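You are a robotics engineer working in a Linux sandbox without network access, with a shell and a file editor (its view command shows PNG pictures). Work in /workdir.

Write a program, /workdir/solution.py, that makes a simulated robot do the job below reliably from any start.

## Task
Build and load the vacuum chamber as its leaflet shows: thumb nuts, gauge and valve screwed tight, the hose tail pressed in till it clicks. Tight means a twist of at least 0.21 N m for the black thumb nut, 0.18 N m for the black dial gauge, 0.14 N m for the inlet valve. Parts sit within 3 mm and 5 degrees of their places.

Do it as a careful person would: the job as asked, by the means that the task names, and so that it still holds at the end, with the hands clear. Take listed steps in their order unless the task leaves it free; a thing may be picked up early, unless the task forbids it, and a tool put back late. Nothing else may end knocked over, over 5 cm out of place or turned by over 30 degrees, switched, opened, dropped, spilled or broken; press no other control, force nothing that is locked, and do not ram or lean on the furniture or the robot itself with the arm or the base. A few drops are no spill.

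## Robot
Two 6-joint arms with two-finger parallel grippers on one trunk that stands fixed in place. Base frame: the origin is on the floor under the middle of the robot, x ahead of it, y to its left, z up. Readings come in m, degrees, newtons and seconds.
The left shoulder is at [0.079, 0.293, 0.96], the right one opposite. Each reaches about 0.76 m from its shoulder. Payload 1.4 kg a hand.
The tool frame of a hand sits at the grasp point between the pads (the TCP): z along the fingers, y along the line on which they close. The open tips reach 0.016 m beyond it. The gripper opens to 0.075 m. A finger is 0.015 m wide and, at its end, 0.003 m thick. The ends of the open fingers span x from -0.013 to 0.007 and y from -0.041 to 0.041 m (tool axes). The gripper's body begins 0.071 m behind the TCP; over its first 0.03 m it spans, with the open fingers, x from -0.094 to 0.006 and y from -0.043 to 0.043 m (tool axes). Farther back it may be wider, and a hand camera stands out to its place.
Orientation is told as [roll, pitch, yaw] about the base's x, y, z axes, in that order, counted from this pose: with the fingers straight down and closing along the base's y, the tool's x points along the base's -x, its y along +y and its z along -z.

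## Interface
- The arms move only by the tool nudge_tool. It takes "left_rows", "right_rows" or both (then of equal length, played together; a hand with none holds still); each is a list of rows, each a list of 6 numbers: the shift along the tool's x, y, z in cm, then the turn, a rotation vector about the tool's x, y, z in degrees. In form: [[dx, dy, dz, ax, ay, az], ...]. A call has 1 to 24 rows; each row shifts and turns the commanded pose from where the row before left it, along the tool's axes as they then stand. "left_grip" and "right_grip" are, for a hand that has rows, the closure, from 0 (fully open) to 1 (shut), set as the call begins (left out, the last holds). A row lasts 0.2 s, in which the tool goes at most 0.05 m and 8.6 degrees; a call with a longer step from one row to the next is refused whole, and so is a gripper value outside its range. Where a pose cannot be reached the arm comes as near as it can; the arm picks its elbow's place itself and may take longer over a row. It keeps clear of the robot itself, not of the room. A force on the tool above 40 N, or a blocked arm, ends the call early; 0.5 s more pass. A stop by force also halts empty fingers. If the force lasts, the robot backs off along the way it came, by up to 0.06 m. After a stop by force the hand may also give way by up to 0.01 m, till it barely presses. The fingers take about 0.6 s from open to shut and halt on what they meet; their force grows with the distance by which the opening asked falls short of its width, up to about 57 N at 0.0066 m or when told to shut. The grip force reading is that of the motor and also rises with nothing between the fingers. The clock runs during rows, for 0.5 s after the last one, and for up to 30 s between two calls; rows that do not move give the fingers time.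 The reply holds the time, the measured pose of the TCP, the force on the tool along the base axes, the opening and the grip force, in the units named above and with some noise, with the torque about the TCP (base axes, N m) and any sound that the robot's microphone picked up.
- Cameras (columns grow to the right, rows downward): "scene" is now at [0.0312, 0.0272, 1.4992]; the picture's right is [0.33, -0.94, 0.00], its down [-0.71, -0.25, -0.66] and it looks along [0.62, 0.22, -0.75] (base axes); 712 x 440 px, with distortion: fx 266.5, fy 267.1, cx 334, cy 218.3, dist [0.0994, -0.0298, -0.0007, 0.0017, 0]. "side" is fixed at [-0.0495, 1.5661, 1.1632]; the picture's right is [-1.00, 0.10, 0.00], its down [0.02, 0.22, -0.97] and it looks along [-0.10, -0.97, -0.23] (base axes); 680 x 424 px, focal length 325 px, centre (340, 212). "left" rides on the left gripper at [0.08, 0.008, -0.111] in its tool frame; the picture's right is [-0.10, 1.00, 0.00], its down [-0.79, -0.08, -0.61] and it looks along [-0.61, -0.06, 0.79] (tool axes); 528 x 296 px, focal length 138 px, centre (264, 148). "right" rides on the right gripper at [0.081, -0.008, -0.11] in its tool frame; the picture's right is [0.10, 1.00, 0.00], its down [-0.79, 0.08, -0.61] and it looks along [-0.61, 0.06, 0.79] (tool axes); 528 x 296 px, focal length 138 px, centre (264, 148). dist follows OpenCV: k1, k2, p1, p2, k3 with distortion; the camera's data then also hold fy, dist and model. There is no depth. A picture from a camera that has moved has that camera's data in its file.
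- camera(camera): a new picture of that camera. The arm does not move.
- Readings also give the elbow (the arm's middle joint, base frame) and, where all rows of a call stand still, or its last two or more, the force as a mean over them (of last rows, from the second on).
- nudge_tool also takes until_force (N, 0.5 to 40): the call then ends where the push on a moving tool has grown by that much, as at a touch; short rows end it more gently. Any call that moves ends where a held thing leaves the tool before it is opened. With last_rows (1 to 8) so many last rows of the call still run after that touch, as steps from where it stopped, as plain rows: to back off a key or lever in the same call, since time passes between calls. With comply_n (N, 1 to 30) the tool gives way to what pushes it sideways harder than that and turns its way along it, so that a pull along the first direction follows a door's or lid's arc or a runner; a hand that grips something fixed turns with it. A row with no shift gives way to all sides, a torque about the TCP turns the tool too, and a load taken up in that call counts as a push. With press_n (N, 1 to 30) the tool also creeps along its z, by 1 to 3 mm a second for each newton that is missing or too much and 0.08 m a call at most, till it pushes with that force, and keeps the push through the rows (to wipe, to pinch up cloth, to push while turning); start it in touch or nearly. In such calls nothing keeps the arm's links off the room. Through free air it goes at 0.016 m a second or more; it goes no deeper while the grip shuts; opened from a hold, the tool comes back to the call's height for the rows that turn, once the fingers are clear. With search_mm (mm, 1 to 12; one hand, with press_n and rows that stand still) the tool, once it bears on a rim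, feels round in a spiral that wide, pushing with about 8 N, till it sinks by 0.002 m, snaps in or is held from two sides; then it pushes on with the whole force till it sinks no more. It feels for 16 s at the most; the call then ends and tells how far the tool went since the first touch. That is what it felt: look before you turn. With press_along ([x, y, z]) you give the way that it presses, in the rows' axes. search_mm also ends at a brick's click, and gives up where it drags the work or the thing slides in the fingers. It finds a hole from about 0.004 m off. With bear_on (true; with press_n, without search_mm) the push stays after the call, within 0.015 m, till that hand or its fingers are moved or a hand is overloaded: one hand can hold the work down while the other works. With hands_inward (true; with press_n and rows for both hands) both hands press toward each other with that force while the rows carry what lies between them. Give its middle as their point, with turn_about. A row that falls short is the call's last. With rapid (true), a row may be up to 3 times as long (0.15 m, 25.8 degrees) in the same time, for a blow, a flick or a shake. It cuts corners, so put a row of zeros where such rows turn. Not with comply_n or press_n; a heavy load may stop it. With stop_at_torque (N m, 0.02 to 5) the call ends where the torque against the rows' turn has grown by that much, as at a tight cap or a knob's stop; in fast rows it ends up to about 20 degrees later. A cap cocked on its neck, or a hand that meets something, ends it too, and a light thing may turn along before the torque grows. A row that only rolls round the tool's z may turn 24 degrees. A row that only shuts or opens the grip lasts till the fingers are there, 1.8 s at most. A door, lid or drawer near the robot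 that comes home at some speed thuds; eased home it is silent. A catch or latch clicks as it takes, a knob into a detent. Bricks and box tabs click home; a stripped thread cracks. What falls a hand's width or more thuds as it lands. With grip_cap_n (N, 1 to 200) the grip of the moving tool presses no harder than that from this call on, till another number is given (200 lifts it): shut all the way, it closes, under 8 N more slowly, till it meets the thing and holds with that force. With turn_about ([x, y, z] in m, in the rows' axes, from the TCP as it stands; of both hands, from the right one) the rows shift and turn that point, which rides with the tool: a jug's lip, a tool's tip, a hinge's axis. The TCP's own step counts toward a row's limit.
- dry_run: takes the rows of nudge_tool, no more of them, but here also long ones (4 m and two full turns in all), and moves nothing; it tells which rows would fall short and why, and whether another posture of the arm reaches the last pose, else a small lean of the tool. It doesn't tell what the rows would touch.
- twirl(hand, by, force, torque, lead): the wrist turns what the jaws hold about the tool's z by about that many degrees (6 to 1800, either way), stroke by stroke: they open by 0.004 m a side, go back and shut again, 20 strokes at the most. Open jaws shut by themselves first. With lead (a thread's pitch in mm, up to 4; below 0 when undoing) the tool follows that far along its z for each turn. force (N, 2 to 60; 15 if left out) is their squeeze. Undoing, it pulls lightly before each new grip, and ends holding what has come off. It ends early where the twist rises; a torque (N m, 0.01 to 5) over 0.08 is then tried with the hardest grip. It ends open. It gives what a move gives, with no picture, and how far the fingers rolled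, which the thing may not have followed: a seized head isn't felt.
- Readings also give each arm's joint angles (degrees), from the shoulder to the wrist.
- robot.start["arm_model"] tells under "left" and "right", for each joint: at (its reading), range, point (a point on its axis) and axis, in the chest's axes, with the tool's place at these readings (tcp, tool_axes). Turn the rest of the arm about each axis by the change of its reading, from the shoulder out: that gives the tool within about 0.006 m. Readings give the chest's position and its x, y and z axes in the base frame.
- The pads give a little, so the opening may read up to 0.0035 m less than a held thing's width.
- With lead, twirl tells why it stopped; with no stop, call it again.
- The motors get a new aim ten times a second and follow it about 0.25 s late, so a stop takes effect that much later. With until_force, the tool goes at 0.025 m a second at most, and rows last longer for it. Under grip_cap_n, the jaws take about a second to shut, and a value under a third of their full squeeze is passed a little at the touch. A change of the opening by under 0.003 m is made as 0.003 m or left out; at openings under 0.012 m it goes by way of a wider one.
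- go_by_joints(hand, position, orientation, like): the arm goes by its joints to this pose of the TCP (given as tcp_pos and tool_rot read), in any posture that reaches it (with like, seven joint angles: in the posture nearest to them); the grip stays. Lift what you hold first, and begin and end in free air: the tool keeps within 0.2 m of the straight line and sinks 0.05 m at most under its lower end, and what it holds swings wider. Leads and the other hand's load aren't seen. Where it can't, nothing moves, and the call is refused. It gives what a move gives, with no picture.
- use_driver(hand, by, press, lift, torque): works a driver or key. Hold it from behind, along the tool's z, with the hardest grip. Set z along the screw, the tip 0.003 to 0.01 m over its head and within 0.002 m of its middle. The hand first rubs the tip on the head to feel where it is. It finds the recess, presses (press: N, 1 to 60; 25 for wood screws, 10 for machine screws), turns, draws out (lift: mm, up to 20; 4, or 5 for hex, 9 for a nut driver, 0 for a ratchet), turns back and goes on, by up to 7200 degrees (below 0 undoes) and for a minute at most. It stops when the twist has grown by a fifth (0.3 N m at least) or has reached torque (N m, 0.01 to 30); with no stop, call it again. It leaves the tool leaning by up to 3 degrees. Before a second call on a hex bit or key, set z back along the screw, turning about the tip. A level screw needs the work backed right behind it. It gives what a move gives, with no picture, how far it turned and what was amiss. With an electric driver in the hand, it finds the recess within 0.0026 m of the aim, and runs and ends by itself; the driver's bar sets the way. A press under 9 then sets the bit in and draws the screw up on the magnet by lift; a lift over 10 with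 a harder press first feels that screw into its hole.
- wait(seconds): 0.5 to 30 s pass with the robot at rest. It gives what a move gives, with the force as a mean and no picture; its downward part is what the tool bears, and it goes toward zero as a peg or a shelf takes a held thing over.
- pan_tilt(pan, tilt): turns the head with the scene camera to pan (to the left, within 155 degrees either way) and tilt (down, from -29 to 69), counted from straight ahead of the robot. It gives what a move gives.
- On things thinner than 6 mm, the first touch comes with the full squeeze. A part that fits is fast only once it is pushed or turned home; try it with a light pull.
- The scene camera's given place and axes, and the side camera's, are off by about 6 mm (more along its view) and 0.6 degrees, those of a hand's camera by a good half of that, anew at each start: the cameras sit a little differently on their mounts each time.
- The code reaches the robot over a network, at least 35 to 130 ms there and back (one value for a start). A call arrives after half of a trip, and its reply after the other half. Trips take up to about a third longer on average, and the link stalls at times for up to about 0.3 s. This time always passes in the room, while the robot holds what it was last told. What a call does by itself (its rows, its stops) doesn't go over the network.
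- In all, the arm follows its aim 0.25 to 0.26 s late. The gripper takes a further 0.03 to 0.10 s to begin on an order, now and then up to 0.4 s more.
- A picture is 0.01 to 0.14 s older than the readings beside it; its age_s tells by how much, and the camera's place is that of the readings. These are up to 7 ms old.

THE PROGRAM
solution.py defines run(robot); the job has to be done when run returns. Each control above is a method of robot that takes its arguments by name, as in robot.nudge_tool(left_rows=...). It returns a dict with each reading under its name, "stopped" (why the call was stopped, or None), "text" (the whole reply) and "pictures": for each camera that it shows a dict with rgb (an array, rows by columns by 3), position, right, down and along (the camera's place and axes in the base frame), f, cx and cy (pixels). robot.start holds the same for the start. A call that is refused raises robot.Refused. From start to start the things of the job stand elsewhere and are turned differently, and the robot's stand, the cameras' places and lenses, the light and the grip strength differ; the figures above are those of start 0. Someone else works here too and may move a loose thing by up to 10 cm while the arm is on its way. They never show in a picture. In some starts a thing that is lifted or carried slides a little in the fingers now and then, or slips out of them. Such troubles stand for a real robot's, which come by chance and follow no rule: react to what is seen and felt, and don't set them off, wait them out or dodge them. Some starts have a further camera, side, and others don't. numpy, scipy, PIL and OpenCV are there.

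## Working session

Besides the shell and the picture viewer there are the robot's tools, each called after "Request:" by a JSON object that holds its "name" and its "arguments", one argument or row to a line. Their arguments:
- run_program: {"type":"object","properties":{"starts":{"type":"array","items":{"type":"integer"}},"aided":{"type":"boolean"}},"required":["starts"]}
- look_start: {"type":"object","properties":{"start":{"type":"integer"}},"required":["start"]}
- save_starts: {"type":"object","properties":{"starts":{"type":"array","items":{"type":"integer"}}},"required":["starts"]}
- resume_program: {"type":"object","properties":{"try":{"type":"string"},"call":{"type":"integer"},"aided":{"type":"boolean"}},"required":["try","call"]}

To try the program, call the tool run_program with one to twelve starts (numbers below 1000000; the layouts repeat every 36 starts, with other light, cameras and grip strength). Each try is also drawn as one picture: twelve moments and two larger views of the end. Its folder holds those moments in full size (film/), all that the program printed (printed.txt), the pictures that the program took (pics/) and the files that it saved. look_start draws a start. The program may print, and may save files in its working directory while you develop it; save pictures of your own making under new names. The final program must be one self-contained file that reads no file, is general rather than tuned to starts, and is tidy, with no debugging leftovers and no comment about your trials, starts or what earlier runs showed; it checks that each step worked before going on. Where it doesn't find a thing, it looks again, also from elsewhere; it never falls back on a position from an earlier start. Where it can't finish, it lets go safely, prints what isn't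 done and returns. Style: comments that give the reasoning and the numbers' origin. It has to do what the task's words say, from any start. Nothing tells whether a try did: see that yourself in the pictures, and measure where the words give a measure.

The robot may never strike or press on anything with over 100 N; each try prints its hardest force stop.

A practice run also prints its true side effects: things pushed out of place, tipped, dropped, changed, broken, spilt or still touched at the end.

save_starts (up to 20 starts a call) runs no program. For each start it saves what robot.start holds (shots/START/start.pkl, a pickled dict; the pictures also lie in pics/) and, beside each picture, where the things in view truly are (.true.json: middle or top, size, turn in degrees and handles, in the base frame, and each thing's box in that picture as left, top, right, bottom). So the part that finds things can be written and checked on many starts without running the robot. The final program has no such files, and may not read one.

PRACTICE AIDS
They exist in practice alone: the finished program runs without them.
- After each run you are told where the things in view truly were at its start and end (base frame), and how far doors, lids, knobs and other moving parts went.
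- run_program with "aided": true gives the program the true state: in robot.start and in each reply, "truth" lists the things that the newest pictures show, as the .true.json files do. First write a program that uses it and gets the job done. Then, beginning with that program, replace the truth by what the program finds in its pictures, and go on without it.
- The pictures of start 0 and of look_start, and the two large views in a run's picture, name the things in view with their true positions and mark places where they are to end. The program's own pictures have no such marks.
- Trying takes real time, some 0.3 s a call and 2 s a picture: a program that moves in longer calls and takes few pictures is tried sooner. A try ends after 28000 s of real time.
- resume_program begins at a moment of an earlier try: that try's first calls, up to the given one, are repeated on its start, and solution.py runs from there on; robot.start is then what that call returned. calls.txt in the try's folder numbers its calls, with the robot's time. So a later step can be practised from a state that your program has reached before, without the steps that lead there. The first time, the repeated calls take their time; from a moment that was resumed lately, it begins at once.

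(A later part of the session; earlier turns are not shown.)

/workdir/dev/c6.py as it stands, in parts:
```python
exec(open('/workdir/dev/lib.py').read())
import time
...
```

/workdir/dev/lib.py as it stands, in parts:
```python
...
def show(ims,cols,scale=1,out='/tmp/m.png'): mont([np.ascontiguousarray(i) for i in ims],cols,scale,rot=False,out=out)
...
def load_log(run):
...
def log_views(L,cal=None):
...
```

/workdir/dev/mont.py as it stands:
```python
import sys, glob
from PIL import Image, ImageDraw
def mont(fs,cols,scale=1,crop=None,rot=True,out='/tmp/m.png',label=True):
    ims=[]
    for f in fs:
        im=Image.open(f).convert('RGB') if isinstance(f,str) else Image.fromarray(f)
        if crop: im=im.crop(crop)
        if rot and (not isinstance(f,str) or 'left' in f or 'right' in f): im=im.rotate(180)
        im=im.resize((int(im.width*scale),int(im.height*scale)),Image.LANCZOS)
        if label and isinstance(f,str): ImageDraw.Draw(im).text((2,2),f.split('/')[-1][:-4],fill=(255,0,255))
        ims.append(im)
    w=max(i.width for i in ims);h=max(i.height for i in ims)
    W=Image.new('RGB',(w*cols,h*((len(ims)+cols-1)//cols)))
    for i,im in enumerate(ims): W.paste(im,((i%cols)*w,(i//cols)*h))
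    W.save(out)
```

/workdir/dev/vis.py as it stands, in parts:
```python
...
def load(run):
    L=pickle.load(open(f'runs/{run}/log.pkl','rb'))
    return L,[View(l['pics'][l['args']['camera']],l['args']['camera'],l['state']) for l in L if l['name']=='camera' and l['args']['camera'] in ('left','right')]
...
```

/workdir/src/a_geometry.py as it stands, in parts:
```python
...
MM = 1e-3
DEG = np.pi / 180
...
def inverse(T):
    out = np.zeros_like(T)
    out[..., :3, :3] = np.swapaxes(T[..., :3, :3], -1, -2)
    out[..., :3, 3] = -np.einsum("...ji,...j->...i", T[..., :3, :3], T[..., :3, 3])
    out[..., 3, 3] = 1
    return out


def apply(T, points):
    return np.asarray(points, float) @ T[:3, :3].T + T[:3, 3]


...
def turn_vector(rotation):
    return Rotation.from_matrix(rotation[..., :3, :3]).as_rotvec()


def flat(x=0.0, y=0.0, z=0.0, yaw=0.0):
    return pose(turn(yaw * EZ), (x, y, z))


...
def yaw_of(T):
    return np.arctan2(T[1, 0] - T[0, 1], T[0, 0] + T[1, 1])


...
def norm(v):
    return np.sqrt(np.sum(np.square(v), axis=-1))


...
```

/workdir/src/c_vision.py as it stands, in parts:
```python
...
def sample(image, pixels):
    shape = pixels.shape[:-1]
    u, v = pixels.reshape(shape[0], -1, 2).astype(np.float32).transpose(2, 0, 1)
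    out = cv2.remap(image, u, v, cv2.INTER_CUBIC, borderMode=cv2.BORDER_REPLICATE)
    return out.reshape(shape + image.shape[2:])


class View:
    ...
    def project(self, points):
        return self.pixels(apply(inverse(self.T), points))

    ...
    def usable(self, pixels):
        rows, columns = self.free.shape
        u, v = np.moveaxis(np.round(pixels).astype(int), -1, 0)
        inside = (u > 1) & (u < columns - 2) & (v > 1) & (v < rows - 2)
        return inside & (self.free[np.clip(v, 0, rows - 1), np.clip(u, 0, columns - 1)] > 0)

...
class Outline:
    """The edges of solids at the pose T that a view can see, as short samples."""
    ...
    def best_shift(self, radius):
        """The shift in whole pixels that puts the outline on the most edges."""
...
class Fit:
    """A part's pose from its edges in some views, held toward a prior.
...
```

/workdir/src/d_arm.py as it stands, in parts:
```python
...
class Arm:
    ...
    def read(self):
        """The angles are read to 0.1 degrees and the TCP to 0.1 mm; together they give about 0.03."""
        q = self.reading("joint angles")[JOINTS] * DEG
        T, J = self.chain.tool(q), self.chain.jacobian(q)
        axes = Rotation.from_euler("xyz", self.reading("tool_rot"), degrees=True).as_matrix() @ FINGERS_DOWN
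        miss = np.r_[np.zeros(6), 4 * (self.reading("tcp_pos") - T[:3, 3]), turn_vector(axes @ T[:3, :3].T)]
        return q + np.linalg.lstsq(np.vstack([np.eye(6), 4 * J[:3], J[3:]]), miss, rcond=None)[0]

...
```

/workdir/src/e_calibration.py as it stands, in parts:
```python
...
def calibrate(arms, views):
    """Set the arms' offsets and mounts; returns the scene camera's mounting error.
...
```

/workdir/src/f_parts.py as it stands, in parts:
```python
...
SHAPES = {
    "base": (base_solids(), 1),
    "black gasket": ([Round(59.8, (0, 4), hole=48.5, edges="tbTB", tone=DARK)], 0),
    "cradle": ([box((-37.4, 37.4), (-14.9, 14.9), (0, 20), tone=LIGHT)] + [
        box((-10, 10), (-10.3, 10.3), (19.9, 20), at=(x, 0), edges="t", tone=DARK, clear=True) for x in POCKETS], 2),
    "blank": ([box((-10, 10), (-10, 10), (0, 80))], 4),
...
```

Request:
{"name": "save_starts", "arguments": {
  "starts": [12,13,14,15,16,17,18,19,20,21,22,23]
}}

```text
shots/12: start.pkl, pics/000_scene.true.json, pics/000_right.true.json, pics/000_left.true.json, pics/000_side.true.json
shots/13: start.pkl, pics/000_scene.true.json, pics/000_right.true.json, pics/000_left.true.json, pics/000_side.true.json
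shots/14: start.pkl, pics/000_scene.true.json, pics/000_right.true.json, pics/000_left.true.json, pics/000_side.true.json
shots/15: start.pkl, pics/000_scene.true.json, pics/000_right.true.json, pics/000_left.true.json, pics/000_side.true.json
shots/16: start.pkl, pics/000_scene.true.json, pics/000_right.true.json, pics/000_left.true.json, pics/000_side.true.json
shots/17: start.pkl, pics/000_scene.true.json, pics/000_right.true.json, pics/000_left.true.json, pics/000_side.true.json
shots/18: start.pkl, pics/000_scene.true.json, pics/000_right.true.json, pics/000_left.true.json, pics/000_side.true.json
shots/19: start.pkl, pics/000_scene.true.json, pics/000_right.true.json, pics/000_left.true.json, pics/000_side.true.json
shots/20: start.pkl, pics/000_scene.true.json, pics/000_right.true.json, pics/000_left.true.json, pics/000_side.true.json
shots/21: start.pkl, pics/000_scene.true.json, pics/000_right.true.json, pics/000_left.true.json, pics/000_side.true.json
shots/22: start.pkl, pics/000_scene.true.json, pics/000_right.true.json, pics/000_left.true.json, pics/000_side.true.json
shots/23: start.pkl, pics/000_scene.true.json, pics/000_right.true.json, pics/000_left.true.json, pics/000_side.true.json
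```

```bash
cd /workdir; grep -v '~' runs/011_start13/notes.txt | head -20; cat > /tmp/b.py <<'E'
exec(open('/workdir/dev/lib.py').read())
ims=[]
for s in (0,2,3,6,8,10,11,12,13,14):
    arms,V=log_views(load_log(f'011_start{s}')); v=V[0]
    res=3.2; xs=np.arange(1050,180,-res); ys=np.arange(680,-600,-res); Y,X=np.meshgrid(ys,xs)
    uv=v.project(np.dstack([X,Y,0*X+745])*MM); im=sample(v.rgb,uv); im[~v.usable(uv)]=0; im=np.ascontiguousarray(im)
    cv2.putText(im,str(s),(4,16),0,.6,(255,0,0),2); ims.append(im)
show(ims,4)
E
python /tmp/b.py
```

```text
   1 left 35 0.01 [ 0.27 -0.06  0.39  0.24 -0.26 -0.11]
   2 right 76 0.01 [ 0.09  0.06  0.15 -0.28  0.54  0.05]
   5 left 35 0.01 [-0.75  0.69 -0.18 -0.01 -0.23  0.11]
   7 left 43 0.01 [ 0.12 -0.5   1.14 -0.81 -0.05  0.23]
   9 left 35 0.01 [ 0.13 -0.07  1.02  0.1   0.27  0.14]
  11 left 49 0.01 [-0.1   0.09 -0.99  0.42 -0.05 -0.04]
  14 left 49 0.01 [ 0.06  1.15 -0.92 -0.07  0.14 -0.11]
  16 left 41 0.01 [-0.02  0.78 -0.4   0.4  -0.32 -0.32]
  18 left 58 0.01 [ 0.28 -0.44 -0.07  0.05  0.31  0.34]
  20 left 69 0.01 [ 0.03  0.3   0.45 -0.44  0.85 -0.08]
  21 right 36 0.01 [-0.31  0.79  0.08 -0.23 -0.02 -0.13]
  23 right 42 0.01 [-0.2  -0.35  0.82 -0.33 -0.17 -0.3 ]
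  25 right 35 0.01 [ 0.41  0.86 -0.46  0.58  0.36  0.43]
  27 right 50 0.01 [-0.28 -0.83  0.07  0.56 -0.17 -0.36]
  30 right 51 0.01 [ 0.24  0.3   0.08 -0.08  0.16  0.53]
  32 right 42 0.01 [ 0.19 -0.33  0.3  -0.16  0.3  -0.09]
  34 right 57 0.01 [ 0.28 -0.45  0.23  0.11  0.27  0.03]
  36 right 70 0.01 [ 0.1   0.26 -0.19 -0.28  0.24 -0.38]
  38 wall 85.34 cpu 0.68
```

View /tmp/m.png

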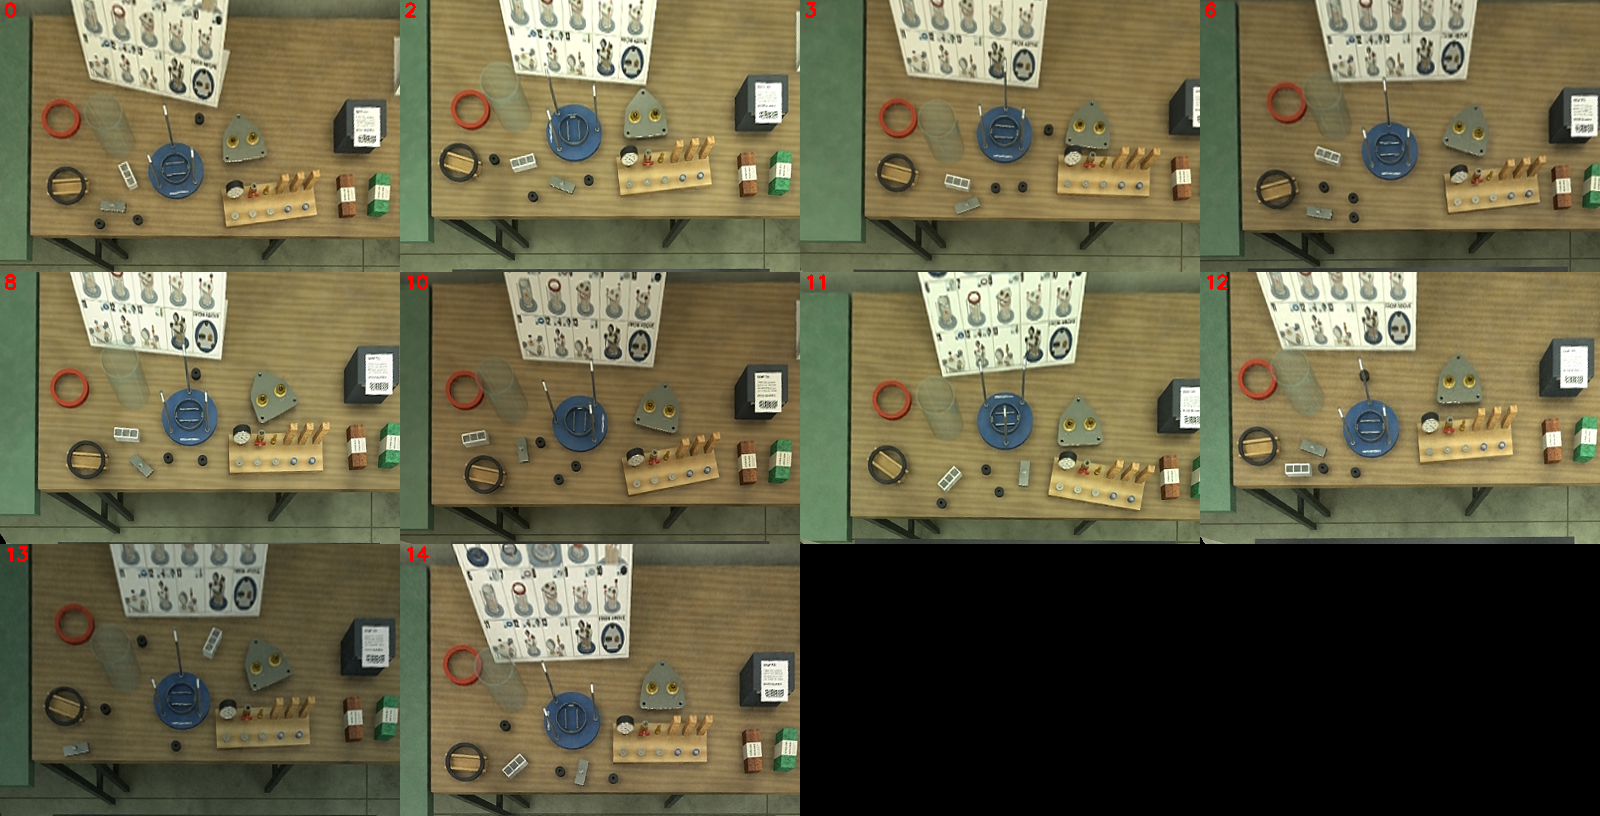

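```bash
cd /workdir; cat >> dev/lib.py <<'E'
KIND={'chamber base':'base','flat black gasket':'black gasket','red rim gasket':'red gasket','clear chamber tube':'tube','white blank cradle':'cradle','steel sinker weight':'sinker','chamber lid':'lid','maple pen blank':'blank','wide steel washer':'washer','blue sealing ring':'ring','black thumb nut':'nut'}
def truth(s):
    out={}
    for f in glob.glob(f'/workdir/shots/{s}/pics/*.true.json'):
        for t in json.load(open(f))['things']:
            k=KIND.get(t['name'],t['name']); T=flat(*t['centre'][:2],t['foot_top_z'][0],t['yaw']*DEG)
            if k=='lid': T=T@flat(0,-.0125,0)
            if not any(norm(T[:3,3]-U[:3,3])<.005 for U in out.get(k,[])): out.setdefault(k,[]).append(T)
    return out
E
cat > /tmp/b.py <<'E'
exec(open('/workdir/dev/lib.py').read())
ks=set()
for s in range(24):
    t=truth(s); ks|=set(t); d=lambda T:int(1000*min(np.hypot(T[0,3]-.06,T[1,3]-y) for y in(.3,-.3)))
    B=t['base'][0]; print(s,'base',(B[:2,3]*1000).round(),int(yaw_of(B)/DEG),{k[:3]:max(d(T) for T in t[k]) for k in('red gasket','tube','cradle','sinker','lid','nut') if k in t},len(t.get('nut',[])),'lidyaw',int(yaw_of(t['lid'][0])/DEG))
print(ks)
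E
python /tmp/b.py
```

```text
0 base [515. 110.] -83 {'red': 647, 'tub': 553, 'cra': 437, 'sin': 340, 'lid': 583, 'nut': 287} 1 lidyaw -80
1 base [426. 148.] -89 {'red': 562, 'tub': 440, 'cra': 539, 'sin': 219, 'lid': 467, 'nut': 573} 1 lidyaw -91
2 base [621. 117.] -177 {'red': 652, 'tub': 622, 'cra': 464, 'sin': 421, 'lid': 635, 'nut': 480} 1 lidyaw -86
3 base [622.  29.] -93 {'red': 616, 'tub': 530, 'cra': 421, 'sin': 366, 'lid': 583, 'nut': 606} 2 lidyaw -96
4 base [479.  66.] -90 {'red': 583, 'tub': 516, 'cra': 365, 'sin': 310, 'lid': 511, 'nut': 341} 1 lidyaw -88
5 base [510.  17.] -92 {'red': 583, 'tub': 541, 'cra': 364, 'sin': 399, 'lid': 549, 'nut': 430} 1 lidyaw -98
6 base [552.  57.] -88 {'red': 648, 'tub': 586, 'cra': 475, 'sin': 300, 'lid': 559, 'nut': 367} 1 lidyaw -108
7 base [584. 132.] -92 {'red': 631, 'tub': 601, 'cra': 452, 'sin': 366, 'lid': 617, 'nut': 398} 1 lidyaw -79
8 base [584.  90.] -90 {'red': 644, 'tub': 608, 'cra': 467, 'sin': 375, 'lid': 598, 'nut': 698} 1 lidyaw -60
9 base [493. 124.] -94 {'red': 562, 'tub': 497, 'cra': 273, 'sin': 263, 'lid': 532, 'nut': 326} 1 lidyaw -72
10 base [563.  96.] -1 {'red': 636, 'tub': 565, 'cra': 472, 'sin': 421, 'lid': 561, 'nut': 351} 1 lidyaw -104
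11 base [562.  33.] 93 {'red': 575, 'tub': 503, 'cra': 328, 'sin': 432, 'lid': 495, 'nut': 373} 1 lidyaw -87
12 base [530. 134.] -88 {'red': 658, 'tub': 571, 'cra': 347, 'sin': 411, 'lid': 627, 'nut': 651} 1 lidyaw -88
13 base [543. 103.] -90 {'red': 736, 'tub': 566, 'cra': 724, 'sin': 356, 'lid': 608, 'nut': 671} 1 lidyaw -66
14 base [482. 129.] -179 {'red': 620, 'tub': 507, 'cra': 277, 'sin': 328, 'lid': 538, 'nut': 384} 1 lidyaw -90
15 base [535. 163.] -101 {'red': 688, 'tub': 577, 'cra': 442, 'sin': 307, 'lid': 539, 'nut': 370} 1 lidyaw -65
16 base [480.  70.] -90 {'red': 574, 'tub': 514, 'cra': 378, 'sin': 266, 'lid': 509, 'nut': 502} 1 lidyaw -90
17 base [568.   1.] -86 {'red': 572, 'tub': 582, 'cra': 441, 'sin': 413, 'lid': 520, 'nut': 364} 1 lidyaw -106
18 base [493.  71.] -142 {'red': 531, 'tub': 451, 'cra': 358, 'sin': 281, 'lid': 470, 'nut': 244} 1 lidyaw -83
19 base [606.  42.] -89 {'red': 623, 'tub': 611, 'cra': 486, 'sin': 453, 'lid': 590, 'nut': 561} 2 lidyaw -86
20 base [495. -41.] -81 {'red': 587, 'tub': 499, 'cra': 385, 'sin': 339, 'lid': 520, 'nut': 372} 1 lidyaw -93
21 base [485.   5.] 89 {'red': 630, 'tub': 596, 'cra': 363, 'sin': 622, 'lid': 508, 'nut': 275} 1 lidyaw -92
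22 base [530. 120.] -90 {'red': 689, 'tub': 549, 'cra': 401, 'sin': 313, 'lid': 597, 'nut': 340} 1 lidyaw -96
23 base [497.  81.] -90 {'red': 530, 'tub': 539, 'cra': 688, 'sin': 331, 'lid': 586, 'nut': 427} 1 lidyaw -90
{'cradle', 'ring', 'nut', 'base', 'lid', 'tube', 'blank', 'washer', 'black gasket', 'sinker', 'red gasket'}
```

```bash
cd /workdir
cat > /tmp/b.py <<'E'
exec(open('/workdir/dev/lib.py').read())
from multiprocessing import Pool
def one(s):
    arms,V=log_views(load_log(f'011_start{s}')); given=[v.T for v in V]
    E=calibrate([arms['left'],arms['right']],V)
    pickle.dump(({h:(a.offsets,a.mount) for h,a in arms.items()},[v.T for v in V]),open(f'runs/011_start{s}/cal.pkl','wb'))
    t=truth(s); B=t['base'][0]
    vs=[v for v in V if v.arm]
    o=Outline(V[0],SHAPES['base'][0],B); sh,_=o.best_shift(8)
    f=Fit(V,SHAPES['base'][0],B,(10,10,10,2,2,2),reaches=(8,6,5,4,3,2,1.5,1.5)); d=inverse(B)@f.T
    out=f"{s} {(f.T[:3,3]-B[:3,3])*1000} {turn_vector(d)/DEG} {f.match:.2f} scene {E[:3,3]*1000}\n"
    v=V[0]; G=f.T@inverse(B); tab=np.median(sample(v.rgb,v.project(np.dstack(np.meshgrid(np.linspace(.38,.75,30),np.linspace(-.3,.45,30),[.74])).reshape(30,30,3) if 0 else np.array([[(x,y,.74) for x in np.linspace(.38,.75,30)] for y in np.linspace(-.3,.45,30)]))).reshape(-1,3),0)
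    res={}
    W=t['washer']; W=sorted(W,key=lambda T:T[1,3])[0]; t['tray']=[W@flat(0,0,-.026)]
    for name,k,pts in (('base','base',[(65,0,12),(-65,0,12),(0,-58,12)]),('black','black gasket',[(0,54,4),(0,-54,4)]),('red','red gasket',[(0,54,10),(0,-54,10)]),('cradle','cradle',[(0,13,20),(0,-13,20)]),('pocket','cradle',[(0,0,20),(24,0,20)]),('sinker','sinker',[(22,0,12),(-22,0,12)]),('lid','lid',[(0,35,6),(0,-40,6)]),('port','lid',[(32,12,16),(-32,12,16)]),('nut','nut',[(8,0,15),(-8,0,15)]),('tube','tube',[(0,0,55),(0,10,55),(0,-10,55)]),('tray','tray',[(-60,30,18),(60,30,18)]),('ring','tray',[(55.7,8,29),(111.4,8,29)]),('washer','tray',[(0,7,28),(-55.7,7,28)])):
        c=np.log(sample(v.rgb,v.project(apply(G@t[k][0],np.array(pts)*MM))[None])[0].mean(0)/tab); res[name]=(c.mean(),c[0]-c[1],c[2]-c[:2].mean())
    return out,tab,res
with Pool(2) as p: R=p.map(one,(0,2,3,6,8,10,11,12,13,14))
print(''.join(r[0] for r in R)); print([r[1] for r in R])
for k in R[0][2]: a=np.array([r[2][k] for r in R]); print(k,a.min(0),np.median(a,0),a.max(0))
E
OMP_NUM_THREADS=1 python /tmp/b.py
```

```text
0 [  4.518 -11.759  -5.522] [-0.949  0.245 -1.341] 0.82 scene [ 1.849 -7.271  7.96 ]
2 [  1.621  -6.194 -10.828] [-0.241 -1.194 -0.994] 0.74 scene [ 2.075 -3.722  5.545]
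3 [ 5.947 -0.594 -5.894] [-0.708 -0.089 -0.29 ] 0.79 scene [ 0.722 -7.244  5.196]
6 [ 10.725 -20.456  -0.515] [-0.551 -0.299 -2.41 ] 0.81 scene [ 3.539 -3.902 10.849]
8 [-3.872  1.568 -2.708] [-0.772  0.     0.476] 0.83 scene [-7.756  3.059  5.855]
10 [-11.476   3.882  -8.384] [-0.269  1.285  0.038] 0.75 scene [ 8.106  4.282 -3.432]
11 [ -5.131 -10.287  -5.224] [ 0.919  0.191 -0.624] 0.74 scene [-1.183  5.124  7.262]
12 [-11.765   1.134  -6.803] [-1.034  0.026 -0.187] 0.74 scene [-1.375  4.386 -2.008]
13 [ 9.355 -9.259 -1.512] [-0.698  0.069 -0.579] 0.74 scene [-7.958 -6.465 19.943]
14 [-18.215   3.603  -6.774] [-0.174 -2.094 -0.256] 0.61 scene [-1.584  2.871  7.737]

[array([134. , 116.5,  76. ]), array([150.5, 137. ,  90. ]), array([133., 116.,  75.]), array([123., 108.,  72.]), array([144., 132.,  88.]), array([113.,  95.,  62.]), array([139. , 128. ,  81.5]), array([147., 133.,  91.]), array([85., 80., 55.]), array([127., 111.,  79.])]
base [-0.298 -0.503  0.669] [-0.269 -0.412  0.841] [-0.228 -0.323  0.891]
black [-0.861 -0.138  0.107] [-0.676 -0.078  0.165] [-0.18  -0.035  0.351]
red [-0.434  0.488 -0.503] [-0.308  0.65  -0.39 ] [-0.165  0.776 -0.211]
cradle [-0.303 -0.136  0.079] [ 0.378 -0.098  0.27 ] [ 0.761 -0.041  0.412]
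pocket [-0.099 -0.174  0.277] [ 0.023 -0.151  0.302] [ 0.12  -0.137  0.328]
sinker [ 0.033 -0.19   0.268] [ 0.116 -0.171  0.303] [ 0.262 -0.161  0.363]
lid [ 0.004 -0.197  0.232] [ 0.038 -0.167  0.268] [ 0.094 -0.154  0.288]
port [-0.431 -0.134 -0.384] [-0.153 -0.057 -0.105] [0.003 0.043 0.186]
nut [-1.12  -0.174  0.162] [-0.755 -0.137  0.285] [-0.681 -0.021  0.328]
tube [-0.03  -0.139  0.097] [ 0.027 -0.109  0.146] [ 0.087 -0.052  0.2  ]
tray [ 0.282  0.009 -0.1  ] [ 0.339  0.028 -0.083] [ 0.41   0.049 -0.056]
ring [-0.171 -0.233  0.05 ] [ 0.104 -0.089  0.267] [0.51  0.005 0.449]
washer [ 0.153 -0.146  0.106] [ 0.328 -0.085  0.188] [ 0.459 -0.037  0.263]
```

```bash
cd /workdir; ls; ls src dev runs; wc -l src/* dev/*.py
```

```text
build.py
dev
pics
runs
shots
solution.py
src
start0
dev:
ba.py
base0.py
base1.py
c1.py
c2.py
c3.py
c4.py
c5.py
c6.py
fing.py
kin0.py
lib.py
mont.py
t1.py
t2.py
tail.py
tri.py
vis.py

runs:
002_start1
003_start1
004_start1
005_start1
006_start1
006_start5
007_start1
008_start1
009_start1
010_start1
011_start0
011_start10
011_start11
011_start12
011_start13
011_start14
011_start2
011_start3
011_start6
011_start8

src:
a_geometry.py
b_shapes.py
c_vision.py
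d_arm.py
e_calibration.py
f_parts.py
h_planning.py
  170 src/a_geometry.py
  146 src/b_shapes.py
  195 src/c_vision.py
  239 src/d_arm.py
  118 src/e_calibration.py
  118 src/f_parts.py
  125 src/h_planning.py
   58 dev/ba.py
   32 dev/base0.py
   68 dev/base1.py
   23 dev/c1.py
   19 dev/c2.py
    7 dev/c3.py
   40 dev/c4.py
   16 dev/c5.py
   13 dev/c6.py
   26 dev/fing.py
   25 dev/kin0.py
  118 dev/lib.py
   15 dev/mont.py
   40 dev/t1.py
   17 dev/t2.py
   27 dev/tail.py
   14 dev/tri.py
  145 dev/vis.py
 1814 total
```

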